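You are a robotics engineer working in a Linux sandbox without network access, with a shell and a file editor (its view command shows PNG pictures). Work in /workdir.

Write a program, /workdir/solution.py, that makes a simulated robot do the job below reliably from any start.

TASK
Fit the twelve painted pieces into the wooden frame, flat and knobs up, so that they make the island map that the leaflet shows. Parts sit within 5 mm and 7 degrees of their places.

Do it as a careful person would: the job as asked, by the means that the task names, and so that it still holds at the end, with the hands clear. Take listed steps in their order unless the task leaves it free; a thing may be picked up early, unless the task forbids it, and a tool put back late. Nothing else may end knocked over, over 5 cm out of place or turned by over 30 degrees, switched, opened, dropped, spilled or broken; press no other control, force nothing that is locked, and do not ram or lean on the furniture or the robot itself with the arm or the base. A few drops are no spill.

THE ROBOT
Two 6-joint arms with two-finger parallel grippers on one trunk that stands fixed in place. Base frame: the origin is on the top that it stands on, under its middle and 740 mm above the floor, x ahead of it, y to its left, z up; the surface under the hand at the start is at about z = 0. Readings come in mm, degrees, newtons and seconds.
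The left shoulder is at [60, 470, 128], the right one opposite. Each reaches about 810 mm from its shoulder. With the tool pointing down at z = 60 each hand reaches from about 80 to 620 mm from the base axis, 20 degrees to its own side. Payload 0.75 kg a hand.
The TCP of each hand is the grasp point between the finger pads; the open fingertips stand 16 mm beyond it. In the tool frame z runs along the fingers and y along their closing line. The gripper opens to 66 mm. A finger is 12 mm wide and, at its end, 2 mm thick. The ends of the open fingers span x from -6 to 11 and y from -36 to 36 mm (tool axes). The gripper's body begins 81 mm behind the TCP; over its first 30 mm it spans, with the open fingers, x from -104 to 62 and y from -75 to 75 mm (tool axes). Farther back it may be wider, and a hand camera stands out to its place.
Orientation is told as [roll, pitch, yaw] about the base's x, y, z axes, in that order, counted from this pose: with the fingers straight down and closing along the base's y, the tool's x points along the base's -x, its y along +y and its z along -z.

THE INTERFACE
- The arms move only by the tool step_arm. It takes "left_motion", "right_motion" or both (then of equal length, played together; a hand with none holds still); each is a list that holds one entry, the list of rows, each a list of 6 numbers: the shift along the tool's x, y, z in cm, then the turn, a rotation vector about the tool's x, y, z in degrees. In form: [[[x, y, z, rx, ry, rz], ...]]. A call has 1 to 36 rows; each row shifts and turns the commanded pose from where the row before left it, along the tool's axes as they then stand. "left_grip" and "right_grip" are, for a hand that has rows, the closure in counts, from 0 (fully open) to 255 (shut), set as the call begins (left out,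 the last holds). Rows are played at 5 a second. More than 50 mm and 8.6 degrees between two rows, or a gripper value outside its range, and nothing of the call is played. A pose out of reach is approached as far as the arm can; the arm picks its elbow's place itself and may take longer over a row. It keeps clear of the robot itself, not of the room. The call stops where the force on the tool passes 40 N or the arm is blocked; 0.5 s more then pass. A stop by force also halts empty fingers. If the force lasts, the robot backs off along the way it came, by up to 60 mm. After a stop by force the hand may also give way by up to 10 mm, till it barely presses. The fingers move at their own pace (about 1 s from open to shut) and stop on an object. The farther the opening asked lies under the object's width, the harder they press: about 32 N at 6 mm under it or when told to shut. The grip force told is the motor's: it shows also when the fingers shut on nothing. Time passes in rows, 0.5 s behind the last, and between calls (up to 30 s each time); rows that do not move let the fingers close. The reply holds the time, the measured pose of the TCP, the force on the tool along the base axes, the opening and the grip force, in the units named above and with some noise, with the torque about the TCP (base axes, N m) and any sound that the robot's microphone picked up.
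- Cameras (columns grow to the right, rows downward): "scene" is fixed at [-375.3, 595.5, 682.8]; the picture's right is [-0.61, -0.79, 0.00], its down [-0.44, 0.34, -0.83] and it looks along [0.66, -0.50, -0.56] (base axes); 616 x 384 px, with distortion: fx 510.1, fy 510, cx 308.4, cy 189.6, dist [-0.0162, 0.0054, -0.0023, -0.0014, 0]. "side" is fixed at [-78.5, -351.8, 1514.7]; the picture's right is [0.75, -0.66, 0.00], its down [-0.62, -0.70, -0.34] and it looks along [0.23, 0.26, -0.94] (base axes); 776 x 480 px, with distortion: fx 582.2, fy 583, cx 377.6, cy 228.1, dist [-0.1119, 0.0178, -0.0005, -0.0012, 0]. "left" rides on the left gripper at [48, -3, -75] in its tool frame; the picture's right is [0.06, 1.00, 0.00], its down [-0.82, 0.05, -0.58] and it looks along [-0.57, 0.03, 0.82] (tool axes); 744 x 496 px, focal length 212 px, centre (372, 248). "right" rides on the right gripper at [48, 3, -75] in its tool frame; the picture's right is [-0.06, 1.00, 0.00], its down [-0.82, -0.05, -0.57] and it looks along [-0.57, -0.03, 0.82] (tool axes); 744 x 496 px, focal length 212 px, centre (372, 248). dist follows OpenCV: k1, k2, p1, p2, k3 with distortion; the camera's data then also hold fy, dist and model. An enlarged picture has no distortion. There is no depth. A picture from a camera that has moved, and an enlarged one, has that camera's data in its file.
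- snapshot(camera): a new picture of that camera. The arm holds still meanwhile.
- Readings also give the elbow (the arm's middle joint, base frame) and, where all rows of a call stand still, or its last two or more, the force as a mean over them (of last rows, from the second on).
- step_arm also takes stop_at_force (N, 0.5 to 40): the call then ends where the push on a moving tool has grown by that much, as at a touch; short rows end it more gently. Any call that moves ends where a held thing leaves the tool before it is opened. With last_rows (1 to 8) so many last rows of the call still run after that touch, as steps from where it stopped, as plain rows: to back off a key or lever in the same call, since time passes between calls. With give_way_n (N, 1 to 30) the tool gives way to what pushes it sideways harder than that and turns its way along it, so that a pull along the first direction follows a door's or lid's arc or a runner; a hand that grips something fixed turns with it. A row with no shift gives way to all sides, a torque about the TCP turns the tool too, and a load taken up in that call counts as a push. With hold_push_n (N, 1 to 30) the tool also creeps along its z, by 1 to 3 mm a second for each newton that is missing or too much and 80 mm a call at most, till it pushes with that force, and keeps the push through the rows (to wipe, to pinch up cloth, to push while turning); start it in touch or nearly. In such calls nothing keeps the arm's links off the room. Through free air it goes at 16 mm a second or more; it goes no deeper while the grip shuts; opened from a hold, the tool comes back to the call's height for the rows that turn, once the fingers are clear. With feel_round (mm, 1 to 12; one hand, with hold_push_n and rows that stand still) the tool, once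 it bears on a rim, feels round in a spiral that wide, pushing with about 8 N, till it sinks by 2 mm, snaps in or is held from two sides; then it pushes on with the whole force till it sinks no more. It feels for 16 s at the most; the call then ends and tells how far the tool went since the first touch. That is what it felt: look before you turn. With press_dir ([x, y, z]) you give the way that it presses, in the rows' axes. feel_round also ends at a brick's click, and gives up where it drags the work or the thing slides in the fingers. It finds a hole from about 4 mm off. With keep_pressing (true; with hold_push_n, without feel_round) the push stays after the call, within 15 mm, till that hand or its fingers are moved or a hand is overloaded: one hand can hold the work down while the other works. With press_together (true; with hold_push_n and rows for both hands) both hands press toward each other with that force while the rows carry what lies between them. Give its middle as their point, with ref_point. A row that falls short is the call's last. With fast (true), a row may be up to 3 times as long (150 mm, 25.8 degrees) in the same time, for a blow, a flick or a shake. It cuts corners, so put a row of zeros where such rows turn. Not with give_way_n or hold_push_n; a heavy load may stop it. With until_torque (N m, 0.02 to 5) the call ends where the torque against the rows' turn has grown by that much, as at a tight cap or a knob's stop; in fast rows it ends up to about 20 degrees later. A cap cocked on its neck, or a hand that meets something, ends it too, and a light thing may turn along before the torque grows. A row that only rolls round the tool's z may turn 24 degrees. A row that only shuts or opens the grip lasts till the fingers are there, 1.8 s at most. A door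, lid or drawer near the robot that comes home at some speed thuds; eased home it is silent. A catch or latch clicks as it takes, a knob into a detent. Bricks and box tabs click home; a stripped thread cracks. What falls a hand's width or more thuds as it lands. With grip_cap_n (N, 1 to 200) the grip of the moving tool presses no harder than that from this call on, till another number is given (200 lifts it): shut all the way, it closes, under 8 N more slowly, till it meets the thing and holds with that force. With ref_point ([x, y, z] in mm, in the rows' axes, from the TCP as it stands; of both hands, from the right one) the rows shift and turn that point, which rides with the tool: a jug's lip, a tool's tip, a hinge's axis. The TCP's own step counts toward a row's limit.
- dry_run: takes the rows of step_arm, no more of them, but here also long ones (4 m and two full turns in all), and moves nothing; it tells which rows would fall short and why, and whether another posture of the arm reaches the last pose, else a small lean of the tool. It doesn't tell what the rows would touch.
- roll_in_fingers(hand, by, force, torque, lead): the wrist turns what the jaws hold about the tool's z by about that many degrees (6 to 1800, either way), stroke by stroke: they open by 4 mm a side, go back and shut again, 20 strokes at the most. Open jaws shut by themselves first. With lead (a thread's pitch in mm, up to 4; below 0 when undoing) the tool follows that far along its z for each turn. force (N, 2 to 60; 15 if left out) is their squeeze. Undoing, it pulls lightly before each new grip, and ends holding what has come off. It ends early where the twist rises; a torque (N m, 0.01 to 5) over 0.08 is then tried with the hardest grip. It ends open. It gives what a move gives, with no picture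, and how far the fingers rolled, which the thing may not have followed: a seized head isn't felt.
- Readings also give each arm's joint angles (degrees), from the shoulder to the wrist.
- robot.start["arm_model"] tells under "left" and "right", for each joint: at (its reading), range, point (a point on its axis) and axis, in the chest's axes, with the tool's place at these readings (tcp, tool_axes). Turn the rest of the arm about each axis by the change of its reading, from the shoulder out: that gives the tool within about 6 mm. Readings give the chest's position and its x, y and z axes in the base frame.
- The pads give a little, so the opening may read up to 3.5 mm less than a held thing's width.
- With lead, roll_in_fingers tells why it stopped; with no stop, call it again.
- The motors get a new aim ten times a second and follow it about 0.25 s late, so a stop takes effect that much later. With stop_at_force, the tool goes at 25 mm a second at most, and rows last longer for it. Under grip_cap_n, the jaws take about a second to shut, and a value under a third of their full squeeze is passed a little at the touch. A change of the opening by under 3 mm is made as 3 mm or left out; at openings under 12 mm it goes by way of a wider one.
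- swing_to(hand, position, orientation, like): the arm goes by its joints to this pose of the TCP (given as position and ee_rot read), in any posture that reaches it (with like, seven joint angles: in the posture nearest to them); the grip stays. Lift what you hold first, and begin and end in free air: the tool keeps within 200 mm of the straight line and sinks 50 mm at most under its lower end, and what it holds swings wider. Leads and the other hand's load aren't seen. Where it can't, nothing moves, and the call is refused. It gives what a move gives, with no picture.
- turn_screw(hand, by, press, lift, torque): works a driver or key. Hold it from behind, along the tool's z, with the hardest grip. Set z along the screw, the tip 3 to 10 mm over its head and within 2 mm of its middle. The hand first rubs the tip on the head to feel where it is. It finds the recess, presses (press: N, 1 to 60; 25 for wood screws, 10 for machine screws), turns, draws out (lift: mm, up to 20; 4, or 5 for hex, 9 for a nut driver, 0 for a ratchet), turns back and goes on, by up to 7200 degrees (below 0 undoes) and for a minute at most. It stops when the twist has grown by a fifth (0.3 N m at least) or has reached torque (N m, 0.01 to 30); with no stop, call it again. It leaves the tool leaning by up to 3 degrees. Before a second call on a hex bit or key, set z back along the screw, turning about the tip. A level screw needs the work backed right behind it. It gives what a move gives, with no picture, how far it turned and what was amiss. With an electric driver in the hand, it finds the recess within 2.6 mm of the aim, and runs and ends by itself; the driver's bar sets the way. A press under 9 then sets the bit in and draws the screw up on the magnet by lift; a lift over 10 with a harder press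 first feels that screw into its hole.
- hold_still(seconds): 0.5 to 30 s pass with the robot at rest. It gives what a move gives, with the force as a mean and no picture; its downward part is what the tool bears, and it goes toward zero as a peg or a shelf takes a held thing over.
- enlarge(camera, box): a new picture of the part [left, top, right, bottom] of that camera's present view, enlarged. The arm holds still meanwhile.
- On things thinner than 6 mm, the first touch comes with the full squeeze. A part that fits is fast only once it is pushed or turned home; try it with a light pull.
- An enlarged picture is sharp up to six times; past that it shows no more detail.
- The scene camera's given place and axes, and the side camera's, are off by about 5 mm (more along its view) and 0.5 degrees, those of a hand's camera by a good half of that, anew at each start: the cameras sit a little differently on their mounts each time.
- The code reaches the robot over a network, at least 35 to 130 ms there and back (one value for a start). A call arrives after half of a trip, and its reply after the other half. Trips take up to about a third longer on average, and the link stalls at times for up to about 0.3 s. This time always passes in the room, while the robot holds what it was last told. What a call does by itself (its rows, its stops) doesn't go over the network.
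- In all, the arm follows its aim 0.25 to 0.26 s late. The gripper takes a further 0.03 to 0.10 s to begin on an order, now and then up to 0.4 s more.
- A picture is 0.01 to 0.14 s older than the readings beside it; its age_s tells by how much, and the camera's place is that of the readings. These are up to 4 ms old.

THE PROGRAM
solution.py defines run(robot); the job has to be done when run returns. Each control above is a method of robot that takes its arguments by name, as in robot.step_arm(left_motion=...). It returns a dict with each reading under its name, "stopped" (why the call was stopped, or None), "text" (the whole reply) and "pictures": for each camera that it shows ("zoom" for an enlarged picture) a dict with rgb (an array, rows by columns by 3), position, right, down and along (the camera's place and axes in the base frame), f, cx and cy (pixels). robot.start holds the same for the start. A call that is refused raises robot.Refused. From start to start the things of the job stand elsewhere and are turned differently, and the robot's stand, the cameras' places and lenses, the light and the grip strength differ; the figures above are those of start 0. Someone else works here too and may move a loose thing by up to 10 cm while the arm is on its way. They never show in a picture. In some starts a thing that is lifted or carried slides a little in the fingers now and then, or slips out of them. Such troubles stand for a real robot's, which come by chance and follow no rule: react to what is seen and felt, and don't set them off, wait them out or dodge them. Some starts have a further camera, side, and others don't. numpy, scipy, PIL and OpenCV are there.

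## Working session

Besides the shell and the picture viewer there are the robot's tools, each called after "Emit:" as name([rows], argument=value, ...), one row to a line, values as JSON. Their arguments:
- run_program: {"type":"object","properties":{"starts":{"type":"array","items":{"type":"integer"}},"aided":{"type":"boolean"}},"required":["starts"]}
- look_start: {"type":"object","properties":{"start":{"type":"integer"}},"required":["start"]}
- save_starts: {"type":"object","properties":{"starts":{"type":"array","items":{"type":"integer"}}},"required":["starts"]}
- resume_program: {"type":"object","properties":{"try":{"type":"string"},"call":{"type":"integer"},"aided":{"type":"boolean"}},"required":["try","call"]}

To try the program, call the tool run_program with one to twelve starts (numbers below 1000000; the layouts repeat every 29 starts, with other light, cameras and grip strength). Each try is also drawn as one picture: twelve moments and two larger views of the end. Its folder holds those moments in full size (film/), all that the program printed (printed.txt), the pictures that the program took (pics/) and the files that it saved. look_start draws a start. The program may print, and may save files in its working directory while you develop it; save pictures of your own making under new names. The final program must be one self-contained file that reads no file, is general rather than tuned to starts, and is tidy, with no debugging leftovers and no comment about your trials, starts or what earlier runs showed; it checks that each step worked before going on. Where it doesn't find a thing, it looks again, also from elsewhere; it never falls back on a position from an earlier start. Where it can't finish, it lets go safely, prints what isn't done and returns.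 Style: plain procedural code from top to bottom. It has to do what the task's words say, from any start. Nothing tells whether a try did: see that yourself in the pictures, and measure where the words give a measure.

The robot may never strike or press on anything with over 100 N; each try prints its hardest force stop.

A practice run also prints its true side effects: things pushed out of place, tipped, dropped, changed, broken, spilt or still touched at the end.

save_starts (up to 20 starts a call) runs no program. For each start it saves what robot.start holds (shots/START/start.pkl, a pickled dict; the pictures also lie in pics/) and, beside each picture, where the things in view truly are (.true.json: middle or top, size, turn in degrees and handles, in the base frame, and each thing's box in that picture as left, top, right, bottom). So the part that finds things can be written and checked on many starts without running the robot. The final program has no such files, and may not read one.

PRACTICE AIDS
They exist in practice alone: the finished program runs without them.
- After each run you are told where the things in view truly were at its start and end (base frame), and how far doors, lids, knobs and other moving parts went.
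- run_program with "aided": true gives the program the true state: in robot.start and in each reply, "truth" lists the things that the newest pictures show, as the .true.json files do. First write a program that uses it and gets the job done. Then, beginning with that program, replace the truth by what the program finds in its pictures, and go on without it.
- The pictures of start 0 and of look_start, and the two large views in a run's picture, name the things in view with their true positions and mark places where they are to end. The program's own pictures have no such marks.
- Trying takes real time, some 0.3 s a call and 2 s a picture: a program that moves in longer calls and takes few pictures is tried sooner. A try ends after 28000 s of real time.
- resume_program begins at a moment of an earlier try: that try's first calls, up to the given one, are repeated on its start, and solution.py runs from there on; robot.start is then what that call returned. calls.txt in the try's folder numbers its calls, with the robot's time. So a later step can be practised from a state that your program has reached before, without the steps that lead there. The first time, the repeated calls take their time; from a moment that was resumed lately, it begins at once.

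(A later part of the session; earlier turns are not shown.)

View /workdir/view/a.png

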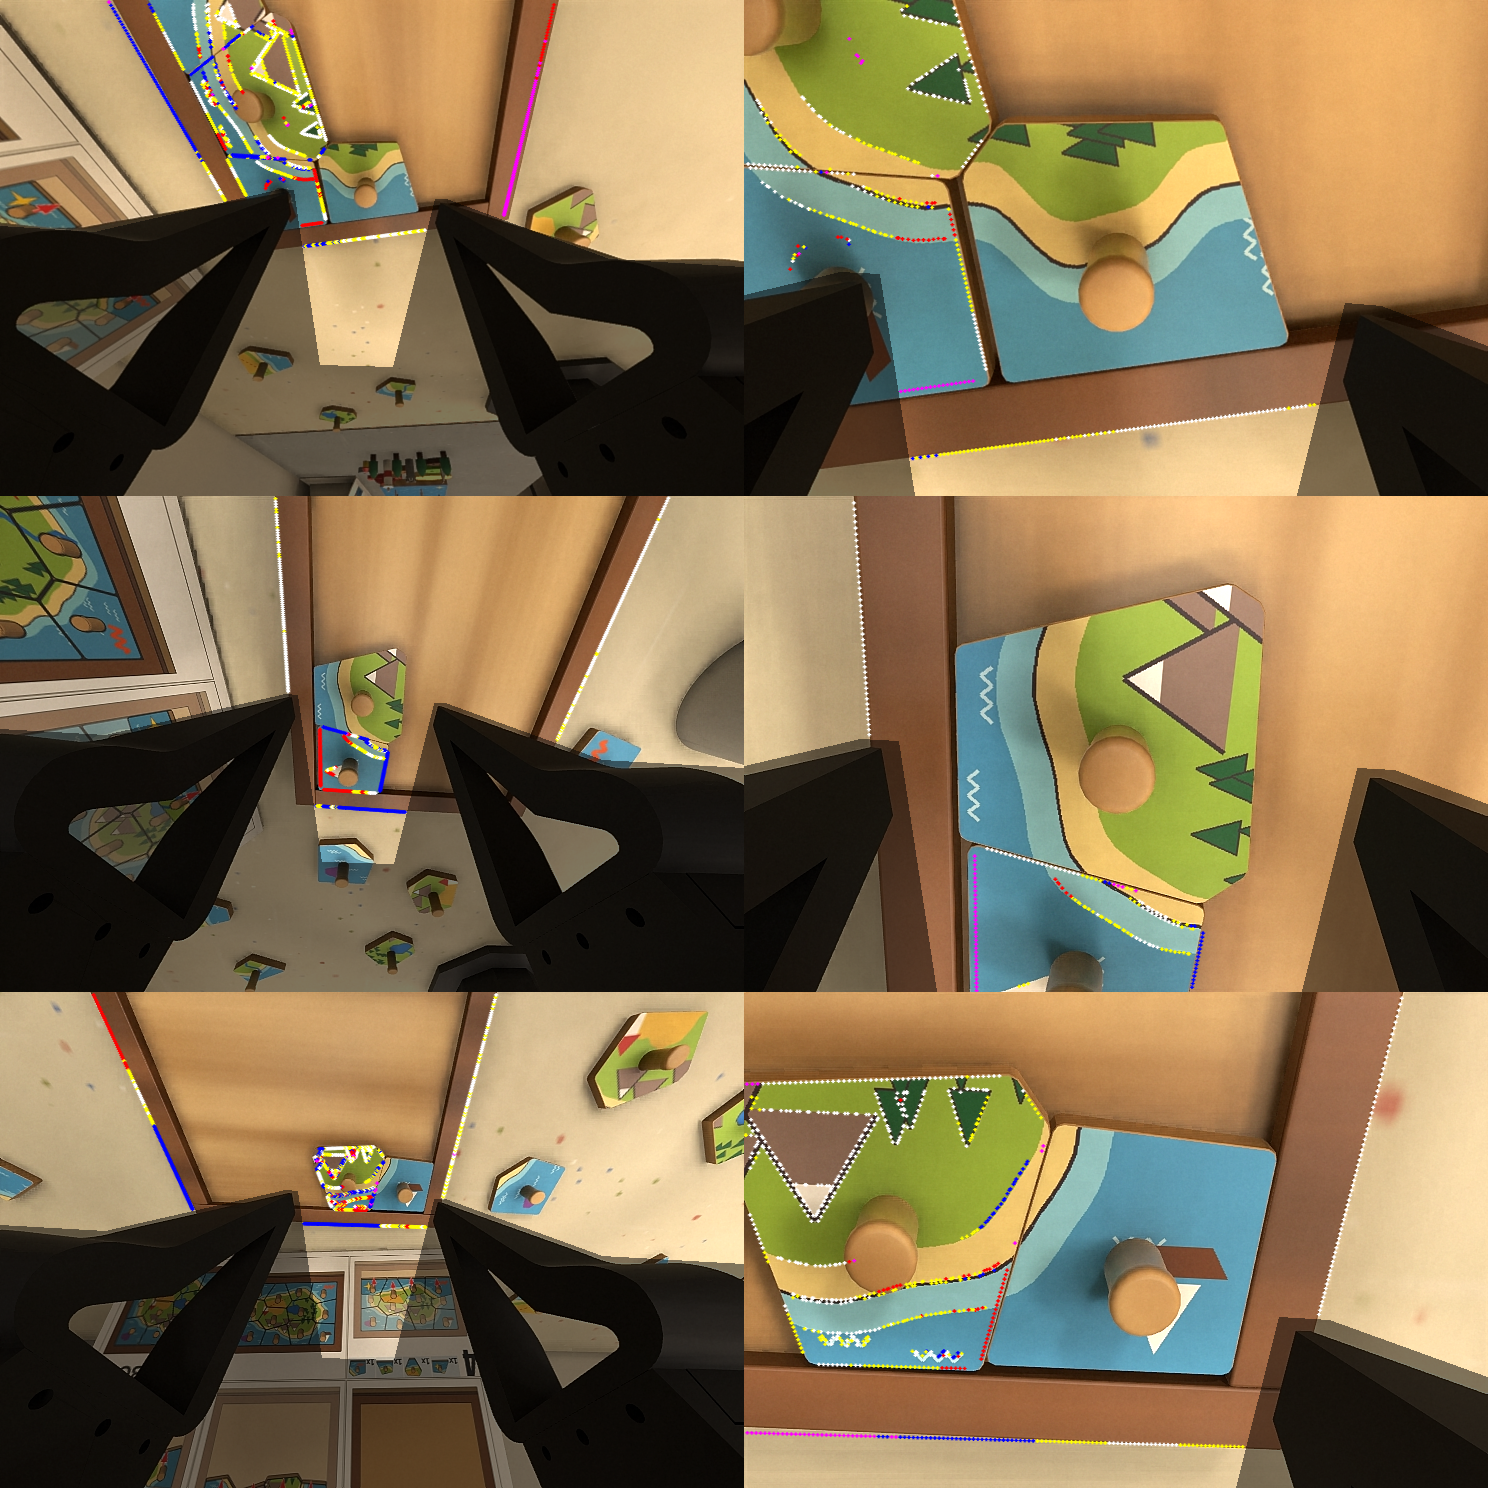

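```bash
cd /workdir && wc -l dev/*.py && cat dev/a_head.py | cut -c1-220
```

```text
   291 dev/a_head.py
    21 dev/an2.py
    14 dev/an4.py
    22 dev/an5.py
    13 dev/an6.py
   286 dev/b_arm.py
    47 dev/ba1.py
    58 dev/ba2.py
    31 dev/ba3.py
     8 dev/build.py
   143 dev/c_see.py
  1359 dev/clean.py
    24 dev/cmap.py
    16 dev/col.py
   222 dev/d_find.py
   364 dev/e_job.py
     8 dev/ed.py
    41 dev/exp1.py
    60 dev/fr1.py
    25 dev/geo.py
    25 dev/joints.py
    35 dev/leaf.py
    16 dev/lf2.py
    70 dev/lib0.py
    16 dev/mont.py
    18 dev/mosaic.py
    14 dev/ov.py
    27 dev/ovl.py
    30 dev/replay.py
    23 dev/show.py
    16 dev/stats.py
    68 dev/tail.py
    20 dev/tips.py
     9 dev/trays.py
    22 dev/truth.py
    40 dev/vis0.py
    36 dev/voro.py
  3538 total
"""Fit the twelve pieces of the island map into their wooden frame.

The hand cameras find the frame, the leaflet and the pieces. Each piece is taken by its knob,
measured in the fingers, lowered into its gap and slid against its neighbours, row by row as
the leaflet shows.

Lengths are in mm, angles in degrees, and poses are 4 x 4 matrices. The frame's axes run along
the map (x to its right, y to its top) from the middle of its underside. A piece has the same
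axes, from the point of its underside below the knob.
"""
from itertools import product
from types import SimpleNamespace

import cv2
import numpy as np
from numpy.linalg import inv, norm
from scipy.ndimage import gaussian_filter1d
from scipy.optimize import least_squares
from scipy.spatial.transform import Rotation

# The leaflet's map, one letter to CELL mm, and each letter's colour as log(R/G) and log(B/G)
# against the table top.
CELL = 3.0
MAP = """
@MAP@
""".split()
PAINT = {
    "~": (-0.56, 0.34), "-": (-0.35, 0.22), "o": (-0.57, 0.54),    # sea, shallows, lake
    ".": (0.04, -0.24), ",": (-0.20, -0.65), "=": (0.13, -0.62),   # sand, grass, field
    "^": (-0.53, -0.24), "A": (0.11, 0.04), "*": (-0.05, 0.13),    # forest, rock, white
    "r": (0.86, -0.28), "p": (0.36, 0.59),                         # red, purple
}
# The map is cut midway between these points, one to a piece: far row first, left to right.
SEEDS = np.array([
    (-84.16, 58.04), (-32.93, 46.94), (21.02, 62.95), (79.98, 51.95),
    (-88.15, 1.97), (-28.92, -5.98), (36.00, 12.99), (88.06, -8.95),
    (-74.14, -55.05), (-17.94, -62.09), (30.97, -40.10), (82.03, -63.09),
])
MAP_HALF = np.array([108.0, 81.0])
WOOD_INSET, PAINT_INSET = 0.42, 0.75      # of a piece's body and of its paint from the cut
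THICKNESS = 8.0
FRAME_HALF = np.array([124.5, 97.5])
RIM_WIDTH, RIM_TOP, FLOOR = 16.0, 23.0, 16.0
WALL_BEHIND_FRAME = 390.0
LEAFLET_HALF_WIDTH, LEAFLET_HEIGHT, LEAFLET_LEAN = 210.0, 265.0, 30.0
LEAFLET_MAPS = ((133.5, 69.0, 0.49, 0.49), (-5.0, 77.0, 0.49, 0.42))   # middle and scale

SHOULDER = np.array([60.0, 470.0, 128.0])
UPPER_ARM, FOREARM, HAND = 305.9, 300.0, 200.0
REACH = 596.0
# Joints: azimuth, upper arm's rise, elbow's bend, forearm's roll, wrist's pitch, tool's spin.
JOINT_RANGE = np.array([(-165, 11, 0, -100, 12, -168), (165, 175, 160, 100, 122, 168)])
# How far a joint's command has to lead it, going down and going up, to overcome its friction.
FRICTION = np.array([(-0.25, -0.5, -0.6, -0.3, -0.3, -0.3), (0.25, 1.25, 0.65, 0.3, 0.3, 0.3)])
FINGERTIP = np.array([8.0, 33.7, 16.0])   # the open finger's corner that its camera sees
HAND_BOXES = (
    ((-22, 22), (-75, 75), (-111, -81)),    # rail
    ((-18, 18), (-50, 50), (-81, -60)),     # roots of the fingers
    ((22, 64), (-14, 14), (-95, -68)),      # camera
    ((-104, -22), (-28, 28), (-111, -81)),  # bracket
    ((-130, -50), (-28, 28), (-155, -105)),
    ((-40, 35), (-35, 35), (-200, -111)),   # wrist
)
WIDE, AJAR, SHUT = 0, 125, 255            # grip counts
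MARGIN = 10.0                             # kept between the arm and anything tall
CARRY_HEIGHT = 60.0                       # of a carried piece's underside
HOVER, ENTRY, DIP = 13.0, 7.5, 3.5        # of a piece over the floor: above, at and in its gap
MOST_TROUBLES = 6
RELAY_COST = 6.0                          # of a change of hands, against awkward postures
PACKING = 0.011                           # the places shrink by this much toward the top left


class Trouble(Exception):
    """A step did not work out as it should."""


# ---------------------------------------------------------------- poses

def pose(turn, place):
    result = np.eye(4)
    result[:3, :3], result[:3, 3] = turn, place
    return result


def shift(x=0.0, y=0.0, z=0.0):
    return pose(np.eye(3), (x, y, z))


def turned(axes, angles):
    return pose(Rotation.from_euler(axes, angles, degrees=True).as_matrix(), 0)


def planar(x, y, yaw, z=0.0):
    return shift(x, y, z) @ turned("Z", yaw)


def twist(change):
    """The pose that a shift and a rotation vector make."""
    return pose(Rotation.from_rotvec(change[3:], degrees=True).as_matrix(), change[:3])


def untwist(frame):
    return np.r_[frame[:3, 3], Rotation.from_matrix(frame[:3, :3]).as_rotvec(degrees=True)]


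def apply(frame, points):
    return np.asarray(points) @ frame[:3, :3].T + frame[:3, 3]


def heading(frame):
    return np.degrees(np.arctan2(frame[1, 0] - frame[0, 1], frame[0, 0] + frame[1, 1]))


def tilt(frame):
    return np.degrees(np.arccos(min(1.0, frame[2, 2])))


def levelled(frame, z):
    return planar(frame[0, 3], frame[1, 3], heading(frame), z)


def downward(yaw, pitch=0.0):
    """The tool pointing down; a positive pitch swings the fingers away from the camera's side."""
    return turned("ZY", (yaw, 180 - pitch))


def raised(points, z):
    return np.concatenate([points, np.full(points.shape[:-1] + (1,), z)], axis=-1)


# ---------------------------------------------------------------- shapes of the puzzle

def rectangle(half):
    return np.array([(-1, -1), (1, -1), (1, 1), (-1, 1)]) * half


def cut_normal(index, other):
    across = SEEDS[other] - SEEDS[index]
    return across / norm(across)


def cell_outline(index, inset):
    """The corners of one piece on the map, counter-clockwise."""
    corners = rectangle(MAP_HALF - inset)
    for other in set(range(len(SEEDS))) - {index}:
        beyond = (corners - (SEEDS[index] + SEEDS[other]) / 2) @ cut_normal(index, other) + inset
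        kept = []
        for a, b, at_a, at_b in zip(corners, np.roll(corners, -1, 0), beyond, np.roll(beyond, -1)):
            if at_a <= 0:
                kept.append(a)
            if at_a * at_b < 0:
                kept.append(a + (b - a) * at_a / (at_a - at_b))
        corners = np.array(kept)
    return corners


def side_normals(corners):
    sides = np.roll(corners, -1, axis=-2) - corners
    return sides[..., ::-1] * (1, -1) / norm(sides, axis=-1, keepdims=True)


def outside_by(corners, points):
    """How far points lie outside a convex outline; negative inside it."""
    return ((points[..., None, :] - corners) * side_normals(corners)).sum(-1).max(-1)


def separation(first, second):
    """The gap between two convex outlines, negative if they overlap; either may be a stack."""
    def beyond(corners, points):
        offsets = points[..., :, None, :] - corners[..., None, :, :]
        return (offsets * side_normals(corners)[..., None, :, :]).sum(-1).min(-2).max(-1)
    return np.maximum(beyond(first, second), beyond(second, first))


def laid_out(corners, places):
    """An outline as seen from above at a pose, or at each of a stack of poses."""
    return corners @ np.swapaxes(places[..., :2, :2], -1, -2) + places[..., None, :2, 3]


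def outline_points(corners, end_gap):
    """Points 1 mm apart along an outline, short of its corners, and their outward normals."""
    points, normals = [], []
    for a, b, normal in zip(corners, np.roll(corners, -1, 0), side_normals(corners)):
        for along in np.arange(end_gap, norm(b - a) - end_gap):
            points.append(a + (b - a) * along / norm(b - a))
            normals.append(normal)
    return np.array(points), np.array(normals)


def letters_at(points):
    cells = ((points * (1, -1) + MAP_HALF) // CELL).astype(int)
    cells = np.clip(cells, 0, (len(MAP[0]) - 1, len(MAP) - 1))
    return np.array([list(row) for row in MAP])[cells[..., 1], cells[..., 0]]


def paint_at(points):
    letters = letters_at(points)
    colours = np.zeros(letters.shape + (3,))
    for letter, colour in PAINT.items():
        colours[letters == letter, :2] = colour
    return colours


def grid(xs, ys):
    return np.stack(np.meshgrid(xs, ys), axis=-1)


def centred_grid(half_x, half_y):
    return grid(*(CELL * np.arange(-(half // CELL), half // CELL + 1) for half in (half_x, half_y)))


def make_pattern(colours, weights):
    """A kernel whose correlation with colour_layers is 1 less the relative squared error."""
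    weights = weights[..., None]
    kernel = np.concatenate([2 * weights * colours, -weights], axis=-1)
    return (kernel / (weights * colours ** 2).sum()).astype(np.float32)


def piece_pattern(knob, outline, yaw):
    points = centred_grid(48, 48) @ turned("Z", yaw)[:2, :2]
    outside = outside_by(outline, points)
    weights = np.select([norm(points, axis=-1) < 9, outside < 0, outside < 6], [0.0, 1.0, 0.5])
    return make_pattern(paint_at(points + knob) * (outside < 0)[..., None], weights)


def frame_pattern(yaw):
    points = centred_grid(165, 165) @ turned("Z", yaw)[:2, :2]
    outside = outside_by(rectangle(FRAME_HALF), points)
    on_rim = (outside < 0) & (outside > -RIM_WIDTH)
    weights = np.select([outside < -RIM_WIDTH, outside < 0, outside < 20], [0.0, 1.0, 0.6])
    return make_pattern(on_rim[..., None] * np.array([0.25, -0.1, -0.2]), weights)


def leaflet_pattern():
    """The leaflet's lowest 135 mm, where it shows the finished map twice."""
    points = centred_grid(LEAFLET_HALF_WIDTH, 66) + (0, 69)
    colours, weights = np.zeros(points.shape[:2] + (3,)), np.zeros(points.shape[:2])
    for x, y, *scale in LEAFLET_MAPS:
        on_map = (points - (x, y)) / scale
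        outside = outside_by(rectangle(MAP_HALF), on_map)
        colours[outside < RIM_WIDTH], weights[outside < RIM_WIDTH] = (0.4, 0.0, -0.2), 1
        colours[outside < 0] = 0.8 * paint_at(on_map[outside < 0]) + (0, 0.08, 0)
    return make_pattern(colours, weights)


def make_marks(points, z, normals, contrasts, skyline=False):
    """Marks are points on a body's level edges, one to a row. The columns hold the point, the
    edge's normal, the mix of colours that falls along the normal, and whether the edge counts
    only while the wall below it is out of sight."""
    contrasts = np.broadcast_to(contrasts, (len(points), 3))
    contrasts = contrasts / norm(contrasts, axis=1, keepdims=True)
    return np.c_[raised(points, z), raised(normals, 0), contrasts, np.full(len(points), skyline)]


def moved_marks(frame, marks):
    return np.c_[apply(frame, marks[:, :3]), marks[:, 3:6] @ frame[:3, :3].T, marks[:, 6:]]


def rim_marks():
    outer, outward = outline_points(rectangle(FRAME_HALF), 4)
    inner, into_rim = outline_points(rectangle(FRAME_HALF - RIM_WIDTH), 6)
    return make_marks(np.r_[outer, inner], RIM_TOP, np.r_[outward, -into_rim], (0.4, -1, 0), True)


def make_piece(index):
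    cut = cell_outline(index, WOOD_INSET)
    moments = cv2.moments(cut.astype(np.float32))
    knob = np.array([moments["m10"], moments["m01"]]) / moments["m00"]
    points, normals = outline_points(cell_outline(index, PAINT_INSET), 2.5)
    letters = letters_at(points - normals)
    blue, green = np.isin(letters, list("~-o")), np.isin(letters, list(",^="))
    contrasts = np.where(blue[:, None], (-1, 1, 0), (-1, 2, -1))
    return SimpleNamespace(
        index=index, name=f"piece {index % 4 + 1} of row {index // 4 + 1}",
        knob=knob, outline=cut - knob,
        patterns={yaw: piece_pattern(knob, cut - knob, yaw) for yaw in range(0, 360, 8)},
        edge_marks=make_marks(points - knob, THICKNESS, normals, contrasts)[blue | green],
        paint_marks=None,   # edges within the painting, taken from the first close look
        pose=None,          # where it was last seen lying loose
        seat=None,          # its pose in the frame, once it is fitted
        last_near=None,     # where to look for it first when it is lost
        failed_grasps=[],
    )


def all_marks(piece):
    if piece.paint_marks is None:
        return piece.edge_marks
    return np.r_[piece.edge_marks, piece.paint_marks]
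```

```bash
cd /workdir && cat dev/b_arm.py
```

```text
# ---------------------------------------------------------------- the arm's geometry

def forward(arm, joints):
    azimuth, rise, bend, roll, pitch, spin = joints
    return (shift(*arm.shoulder) @ turned("ZY", (azimuth, -rise)) @ shift(UPPER_ARM)
            @ turned("Y", bend) @ shift(FOREARM) @ turned("XYX", (roll, pitch, spin))
            @ shift(HAND) @ turned("Y", 90))


def inverse(arm, tool):
    x, y, z = apply(tool, (0, 0, -HAND)) - arm.shoulder
    cosine = (x * x + y * y + z * z - UPPER_ARM ** 2 - FOREARM ** 2) / (2 * UPPER_ARM * FOREARM)
    bend = np.arccos(np.clip(cosine, -1, 1))
    rise = np.arctan2(z, np.hypot(x, y)) + np.arctan2(
        FOREARM * np.sin(bend), UPPER_ARM + FOREARM * np.cos(bend))
    azimuth, rise, bend = np.degrees([np.arctan2(y, x), rise, bend])
    wrist = turned("ZY", (azimuth, bend - rise)).T @ tool @ turned("Y", -90)
    return np.r_[azimuth, rise, bend, Rotation.from_matrix(wrist[:3, :3]).as_euler("XYX", True)]


def tool_pose(arm, joints=None):
    """Where the tool truly is when the joints read so; by default, now."""
    joints = arm.joints if joints is None else joints
    return shift(*arm.base_error) @ forward(arm, joints + arm.joint_error)


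def joints_for(arm, tool):
    return inverse(arm, shift(*-arm.base_error) @ tool) - arm.joint_error


def read_tool(reply, side):
    turn = turned("xyz", reply[side + "_ee_rot"]) @ downward(0)
    return shift(*reply[side + "_position"]) @ turn


def camera_pose(shot):
    axes = np.column_stack([shot["right"], shot["down"], shot["along"]])
    return pose(Rotation.from_matrix(axes).as_matrix(), shot["position"])


def make_arm(start, side, sign):
    tool, shot = read_tool(start, side), start["pictures"][side]
    arm = SimpleNamespace(
        side=side, sign=sign, shoulder=SHOULDER * (1, sign, 1),
        command=tool, halted=True,               # while halted, the command is only roughly known
        lead=FRICTION.copy(),
        joint_error=np.zeros(6), base_error=np.zeros(3),
        mount=inv(tool) @ camera_pose(shot),     # the camera's pose in the tool's axes
        tint=np.ones(3),                         # the table's colour in this camera
        sightings=[], fingertips=None,           # what its calibration rests on
        piece=None, hold=None,                   # what it holds, and its pose in the tool's axes
    )
    arm.given_mount = arm.mount
    take_reading(arm, start)
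    return arm


def box_points(box):
    spans = (np.linspace(low, high, int((high - low) // 30) + 2) for low, high in box)
    return list(product(*spans))


HAND_POINTS = np.concatenate([box_points(box) for box in HAND_BOXES])


def leaflet_distance(job, points):
    x, y, z = apply(inv(job.leaflet), points).T
    lean = np.radians(LEAFLET_LEAN)
    faces = np.array([np.abs(x) - LEAFLET_HALF_WIDTH, z * np.sin(lean) - y * np.cos(lean)])
    return np.maximum(norm(np.maximum(faces, 0), axis=0), z - LEAFLET_HEIGHT)


def clearance(job, arm, tool):
    """How far the arm keeps from tall things, itself and its limits; MARGIN is enough."""
    joints, wrist = joints_for(arm, tool), apply(tool, (0, 0, -HAND))
    to_limits = min(REACH - norm(wrist - arm.shoulder),
                    np.min([joints - JOINT_RANGE[0], JOINT_RANGE[1] - joints]))
    upper_arm = apply(turned("ZY", (joints[0], -joints[1])), (1, 0, 0))
    hand = apply(tool, HAND_POINTS)
    forearm = np.linspace(wrist, arm.shoulder + UPPER_ARM * upper_arm, 8)
    points = np.vstack([hand, forearm, apply(tool, (0, 0, 20))])
    radii = np.r_[np.zeros(len(hand)), np.full(len(forearm), 45), 38]
    x, y, z = points.T
    near = hand - arm.shoulder
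    gaps = [np.hypot(x, y) - np.where(z < 70, 45, 28) - radii,        # the pole
            job.wall - x - radii,
            hand[:, 2] - 35,                                          # knobs on the table
            np.maximum(norm(near[:, :2], axis=1) - 90, near[:, 2] - 10),   # the arm's own base
            np.maximum(norm(near[:, :2], axis=1) - 62, near[:, 2] - 40),
            norm(np.cross(near, upper_arm), axis=1) - 45]
    if job.leaflet is not None:
        gaps.append(leaflet_distance(job, points) - radii)
    return min(MARGIN + to_limits, *(gap.min() for gap in gaps))


def straight_path(arm, start, end):
    """Poses from start to end along a line; the tool turns the way that its joint allows."""
    ends = []
    for tool in (start, end):
        joints = joints_for(arm, tool)
        yaw = joints[0] - joints[5]
        ends.append(np.r_[tool[:3, 3], untwist(tool @ downward(yaw).T)[3:], yaw])
    change = ends[1] - ends[0]
    count = int(max(norm(change[:3]) / 25, norm(change[3:]) / 6)) + 1
    return [shift(*at[:3]) @ twist(np.r_[0, 0, 0, at[3:6]]) @ downward(at[6])
            for at in np.linspace(*ends, count + 1)[1:]]


def route(job, arm, start, end):
    """A clear path between two poses in free air: straight, or by way of open ground."""
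    margin = min(MARGIN, clearance(job, arm, start), clearance(job, arm, end)) - 3
    height = max(start[2, 3], end[2, 3])
    hubs = [np.array([x, y * arm.sign, height]) for x, y in
            ((200, 150), (260, 260), (340, 380), (460, 420), (140, 230), (300, 60))]
    known = {}

    def leg(a, b):
        key = (a.tobytes(), b.tobytes())
        if key not in known:
            path = straight_path(arm, a, b)
            clear = all(clearance(job, arm, tool) >= margin for tool in path[:-1])
            known[key] = path if clear else None
        return known[key]

    def length(stops):
        return sum(norm(a[:3, 3] - b[:3, 3]) + 30 for a, b in zip(stops, stops[1:]))

    firsts = [[]] + [[pose(start[:3, :3], hub)] for hub in hubs]
    lasts = [[]] + [[pose(end[:3, :3], hub)] for hub in hubs]
    for stops in sorted(([start, *a, *b, end] for a in firsts for b in lasts), key=length):
        if all(leg(a, b) for a, b in zip(stops, stops[1:])):
            return [tool for a, b in zip(stops, stops[1:]) for tool in leg(a, b)]
    raise Trouble(f"no clear way for the {arm.side} arm")


# ---------------------------------------------------------------- moving

def take_reading(arm, reply):
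    arm.joints = inverse(arm, read_tool(reply, arm.side))
    arm.gap, arm.posture = reply[arm.side + "_finger_gap"], reply[arm.side + "_joint angles"]


def take_command(job, arm):
    """Command the pose at which the tool stands, so that rows count from a known pose."""
    arm.command = forward(arm, arm.joints)
    angles = Rotation.from_matrix((arm.command @ downward(0).T)[:3, :3]).as_euler("xyz", True)
    take_reading(arm, job.robot.swing_to(
        hand=arm.side, position=arm.command[:3, 3].tolist(), orientation=angles.tolist(),
        like=list(arm.posture)))
    arm.halted = False


def play(job, arm, commands, grip=None):
    """Send commanded poses as rows, splitting those that are too long."""
    rows = []
    for command in commands:
        change = untwist(inv(arm.command) @ command)
        for left in range(int(max(norm(change[:3]) / 48, norm(change[3:]) / 8.4)) + 1, 0, -1):
            row = untwist(inv(arm.command) @ command) / left
            arm.command = arm.command @ twist(row)
            rows.append((row / (10, 10, 10, 1, 1, 1)).tolist())
    for first in range(0, len(rows), 36):
        order = {arm.side + "_motion": [rows[first:first + 36]]}
        if grip is not None:
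            order[arm.side + "_grip"] = grip
        reply = job.robot.step_arm(**order)
        take_reading(arm, reply)
        if reply["stopped"]:
            arm.command, arm.halted = read_tool(reply, arm.side), True
            raise Trouble(f"the {arm.side} arm was stopped: {reply['stopped']}")


def rest(job, arm, grip=None):
    play(job, arm, [arm.command], grip)


def drive(job, arm, path, grip=None):
    """Follow a path of joint readings, with each command leading by the joint's friction."""
    steps = np.diff([arm.joints, *path], axis=0)
    leads = np.select([steps < 0, steps > 0], list(arm.lead), arm.lead.mean(axis=0))
    play(job, arm, [forward(arm, joints) for joints in path + leads], grip)


def move_straight(job, arm, goal, grip=None):
    path = straight_path(arm, tool_pose(arm), goal)
    drive(job, arm, [joints_for(arm, tool) for tool in path], grip)


def travel(job, arm, goal, grip=None):
    path = route(job, arm, tool_pose(arm), goal)
    drive(job, arm, [joints_for(arm, tool) for tool in path], grip)


def nudge(job, arm, change):
    """A small move of some joints, which also shows how far their commands have to lead."""
    before = arm.joints
    drive(job, arm, [before + change])
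    for joint in np.flatnonzero(change):
        way = np.sign(change[joint])
        short = np.clip(change[joint] - (arm.joints - before)[joint], -0.4, 0.4)
        stuck = (arm.joints - before)[joint] * way < 0.03
        lead = arm.lead[int(way > 0)]
        lead[joint] += 0.6 * short + (0.03 * way if stuck else 0)
    arm.lead = np.clip(arm.lead, FRICTION - 0.7, FRICTION + 0.7)


def miss_of(arm, goal, tool):
    """Shift of the fingertips and turn, in base axes, that would take a tool pose to the goal."""
    return np.r_[apply(goal, (0, 0, 20)) - apply(tool, (0, 0, 20)), untwist(goal @ inv(tool))[3:]]


def jacobian(arm):
    tool = tool_pose(arm)
    return np.column_stack([100 * miss_of(arm, tool_pose(arm, arm.joints + step), tool)
                            for step in np.eye(6) / 100])


def miss_after_sink(arm, goal):
    """What would be left of the miss if the shoulder alone took the tool to the goal's height."""
    miss, slope = miss_of(arm, goal, tool_pose(arm)), jacobian(arm)[:, 1]
    return miss - slope * miss[2] / slope[2]


def lined_up(arm, goal, slack, above):
    miss, height = miss_after_sink(arm, goal), tool_pose(arm)[2, 3] - goal[2, 3]
    return (norm(miss[:2]) < slack and abs(miss[5]) < slack and norm(miss[3:5]) < 0.7 + slack
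            and abs(height - above) < 1.5 + slack)


def settle(job, arm, goal, slack, above, tries=25):
    """Bring the tool to where a sink by the shoulder alone, of about `above`, ends within
    `slack` of the goal. Waist, elbow and spin do the fine work, as they stick the least."""
    for _ in range(tries):
        if lined_up(arm, goal, slack, above):
            break
        slopes, miss = jacobian(arm), miss_after_sink(arm, goal)
        height = goal[2, 3] + above - tool_pose(arm)[2, 3]
        change, working, met = np.zeros(6), [0, 1, 2, 5], [0, 1, 2, 5]
        change[working] = np.linalg.solve(slopes[met][:, working], miss[met])
        if norm((miss - slopes @ change)[3:5]) > 0.9:
            change = np.linalg.solve(slopes, miss)
        change[1] += height / slopes[2, 1]
        effects = np.abs(change) * np.maximum(norm(slopes[:2], axis=0), np.abs(slopes[5]))
        needless = effects < 0.45 * slack
        needless[1] = abs(change[1] * slopes[2, 1]) < 1.2
        nudge(job, arm, np.where(needless, 0, change))


def sink(job, arm, z, slack=0.8):
    """Lower the tool to this height by the shoulder alone; returns how far it stays above."""
    lead = arm.lead.copy()
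    for _ in range(4):
        above = tool_pose(arm)[2, 3] - z
        if above < slack:
            break
        nudge(job, arm, -np.eye(6)[1] * above / jacobian(arm)[2, 1])
    arm.lead = lead
    return tool_pose(arm)[2, 3] - z


def park(job, arm):
    tool = tool_pose(arm)
    goal = shift(310, 440 * arm.sign, 215) @ downward(-10 * arm.sign)
    if norm(goal[:3, 3] - tool[:3, 3]) > 30:
        travel(job, arm, goal)


def turn_to(job, arm):
    """Give this arm the middle of the table."""
    for other in job.arms:
        if other is not arm:
            park(job, other)


def vantage(job, arm, target, distance, yaw, pitches=(0, 15, 30, 45)):
    """The pose nearest to this yaw from which the camera sees the target clear of the fingers."""
    sight = np.array([-0.1, 0, 0.995])
    target_in_tool = arm.mount[:3, 3] + distance * sight
    options = product(range(-180, 180, 15), enumerate(pitches))
    for turn, (_, pitch) in sorted(options, key=lambda o: abs(o[0]) + 40 * o[1][0]):
        tool = shift(*target) @ downward(yaw + turn, pitch) @ shift(*-target_in_tool)
        if tool[2, 3] > 85 and clearance(job, arm, tool) > MARGIN + 8:
            return tool
    return None
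```

```bash
cd /workdir && cat dev/c_see.py
```

```text
# ---------------------------------------------------------------- pictures

def project(picture, points):
    local = apply(inv(picture.camera), points)
    return local[..., :2] / np.maximum(local[..., 2:], 1.0) * picture.focal + picture.centre


def blank_out(picture, corners):
    cv2.fillPoly(picture.rgb, [np.round(corners).astype(np.int32)], (np.nan,) * 3)


def take_picture(job, arm, box=None):
    """A picture from the hand, with the table's colour as 1 and the fingers blanked out."""
    if box is None:
        reply = job.robot.snapshot(camera=arm.side)
    else:
        reply = job.robot.enlarge(camera=arm.side, box=[int(edge) for edge in box])
    shot = next(iter(reply["pictures"].values()))
    tool, half = tool_pose(arm), arm.gap / 2
    picture = SimpleNamespace(
        raw=shot["rgb"], rgb=(shot["rgb"] / arm.tint).astype(np.float32), camera=tool @ arm.mount,
        focal=shot["f"], centre=np.array([shot["cx"], shot["cy"]]) - 0.5)
    inner = half - 2 if arm.piece is None else 0
    finger = np.array([(-140, inner), (9.5, inner), (9.5, half + 3), (-18, 2.2 * half + 58),
                       (-18, 3000), (-3000, 3000)])
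    fingers = raised(np.r_[finger, finger[::-1] * (1, -1)], FINGERTIP[2])
    blank_out(picture, project(picture, apply(tool, fingers)))
    return picture


def look(job, arm, close_to=None):
    """The whole view and an enlarged one, of a piece's place or else of the middle."""
    rest(job, arm)
    whole = take_picture(job, arm)
    middle, half = np.array([372, 150]), 110
    if close_to is not None:
        middle = project(whole, close_to[:3, 3])
        half = np.clip(52 * whole.focal / apply(inv(whole.camera), close_to[:3, 3])[2], 42, 110)
    half = np.array([1.5 * half, half])
    middle = np.clip(middle, half, np.array(whole.rgb.shape[1::-1]) - half)
    return [whole, take_picture(job, arm, np.r_[middle - half, middle + half])]


def sample(picture, points):
    """The colours at a two-dimensional array of points; NaN where they are out of sight."""
    return cv2.remap(picture.rgb, project(picture, points).astype(np.float32), None,
                     cv2.INTER_LINEAR, borderValue=(np.nan,) * 3)


def colour_layers(picture, plane, points):
    """Two hues, the shade against the surroundings, and their sum of squares, over a grid."""
    colours = np.mean([sample(picture, apply(plane, raised(points + corner, 0)))
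                       for corner in rectangle(CELL / 4)], axis=0)
    red, green, blue = np.moveaxis(np.log(colours + 0.04), -1, 0)
    seen = np.isfinite(green).astype(np.float32)
    around = cv2.blur(np.nan_to_num(green), (25, 25)) / (cv2.blur(seen, (25, 25)) + 1e-6)
    layers = np.nan_to_num([red - green, blue - green, np.clip(green - around, -0.5, 0.5) / 2])
    return np.dstack([*layers, (layers ** 2).sum(axis=0)]).astype(np.float32)


def best_match(layers, points, patterns):
    """Score and pose on the plane of the best of these patterns, which are keyed by yaw."""
    best = (-np.inf, None)
    for yaw, pattern in patterns.items():
        _, score, _, (column, row) = cv2.minMaxLoc(cv2.matchTemplate(layers, pattern, cv2.TM_CCORR))
        if score > best[0]:
            x, y = points[row + pattern.shape[0] // 2, column + pattern.shape[1] // 2]
            best = (score, planar(x, y, yaw))
    return best


def edge_offsets(picture, marks, body, reach):
    """For each mark: how far along its normal the picture shows the edge, whether the mark is
    in sight, whether an edge was found, and a pixel's size there."""
    points, normals = marks[:, :3], marks[:, 3:6]
    pixel = np.maximum(apply(inv(picture.camera) @ body, points)[:, 2], 1) / picture.focal
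    spacing = np.maximum(reach / 8, pixel / 2)
    steps = spacing[:, None] * np.arange(-11, 12)
    colours = sample(picture, apply(body, points[:, None] + steps[..., None] * normals[:, None]))
    profile = (colours * marks[:, None, 6:9]).sum(-1) / (colours.mean(axis=(1, 2))[:, None] + 0.05)
    eye = apply(inv(body), picture.camera[:3, 3])
    walled = (marks[:, 9] > 0) & (((eye - points) * normals).sum(-1) > 0)
    in_sight = np.isfinite(profile).all(axis=1) & ~walled
    fall = -gaussian_filter1d(np.nan_to_num(profile), 1.5, axis=1, order=1, mode="nearest")
    rows, peak = np.arange(len(marks)), fall[:, 3:-3].argmax(axis=1) + 3
    before, at, after = (fall[rows, peak + step] for step in (-1, 0, 1))
    found = in_sight & (at > 0.012) & (at >= before) & (at >= after)
    between = 0.5 * (before - after) / np.minimum(before - 2 * at + after, -1e-9)
    return steps[rows, peak] + np.clip(between, -1, 1) * spacing, in_sight, found, pixel


def fit(pictures, marks, body, spread, reaches):
    """Refine a body's pose until its marks lie on edges, searching less far in each round.
    `spread` is how far the first guess may be off in each of the body's six freedoms."""
    guess, prior = body, np.diag(1 / np.maximum(spread, 1e-3) ** 2.0)
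    for reach in reaches:
        slopes, offsets, weights, in_sight = [], [], [], 0
        for picture in pictures:
            offset, seen, found, pixel = edge_offsets(picture, marks, body, reach)
            points, normals = marks[found, :3], marks[found, 3:6]
            rays = points - apply(inv(body), picture.camera[:3, 3])
            pulls = normals - np.outer((normals * rays).sum(-1) / rays[:, 2], (0, 0, 1))
            slopes.append(np.c_[pulls, np.radians(np.cross(points, pulls))])
            offsets.append(offset[found])
            weights.append(1 / (0.5 + (2 * pixel[found]) ** 2))
            in_sight += seen.sum()
        slopes, offsets, weights = map(np.concatenate, (slopes, offsets, weights))
        change, drift = np.zeros(6), untwist(inv(guess) @ body)
        for _ in range(6):
            trust = weights / (1 + ((offsets - slopes @ change) / (reach / 3)) ** 2) ** 2
            information = (slopes.T * trust) @ slopes + prior
            change = np.linalg.solve(information, (slopes.T * trust) @ offsets - prior @ drift)
        body = body @ twist(change)
    agreeing = np.sum(np.abs(offsets - slopes @ change) < 0.4)
    return SimpleNamespace(pose=body, covariance=inv(information), count=agreeing,
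                           share=agreeing / max(in_sight, 1))


def learn_paint_marks(picture, piece, body):
    """Marks on the sharp edges within a piece's painting, from a close picture of it."""
    step = 0.25
    points = grid(*[np.arange(-45, 45, step)] * 2)
    colours = sample(picture, apply(body, raised(points, THICKNESS)))
    eye = apply(inv(body), picture.camera[:3, 3])
    knob_top = -eye[:2] * 20 / (eye[2] - 28)
    usable = outside_by(piece.outline, points) < -2.5
    for part in np.linspace(0, 1, 5):
        usable &= norm(points - part * knob_top, axis=-1) > 10.5
    usable &= cv2.erode(np.isfinite(colours[..., 0]).astype(np.uint8), np.ones((15, 15))) > 0
    colours = cv2.GaussianBlur(np.nan_to_num(colours), (0, 0), 1.2)
    slopes = np.stack(np.gradient(colours, axis=(1, 0)), axis=-1)
    slopes /= colours.mean(axis=-1)[..., None, None] + 0.05
    strength = norm(slopes, axis=(2, 3))
    crest = usable & (strength > 0.04) & (strength >= cv2.dilate(strength, np.ones((1, 5)))) | \
        usable & (strength > 0.04) & (strength >= cv2.dilate(strength, np.ones((5, 1))))
    _, spaced = np.unique(np.floor(points[crest]), axis=0, return_index=True)
    contrasts, _, normals = np.linalg.svd(slopes[crest][spaced])
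    marks = make_marks(points[crest][spaced], THICKNESS, normals[:, 0], -contrasts[..., 0])
    offsets, _, found, _ = edge_offsets(picture, marks, body, 0.7)
    marks[:, :3] += offsets[:, None] * marks[:, 3:6]
    return marks[found & (np.abs(offsets) < 0.3)]
```

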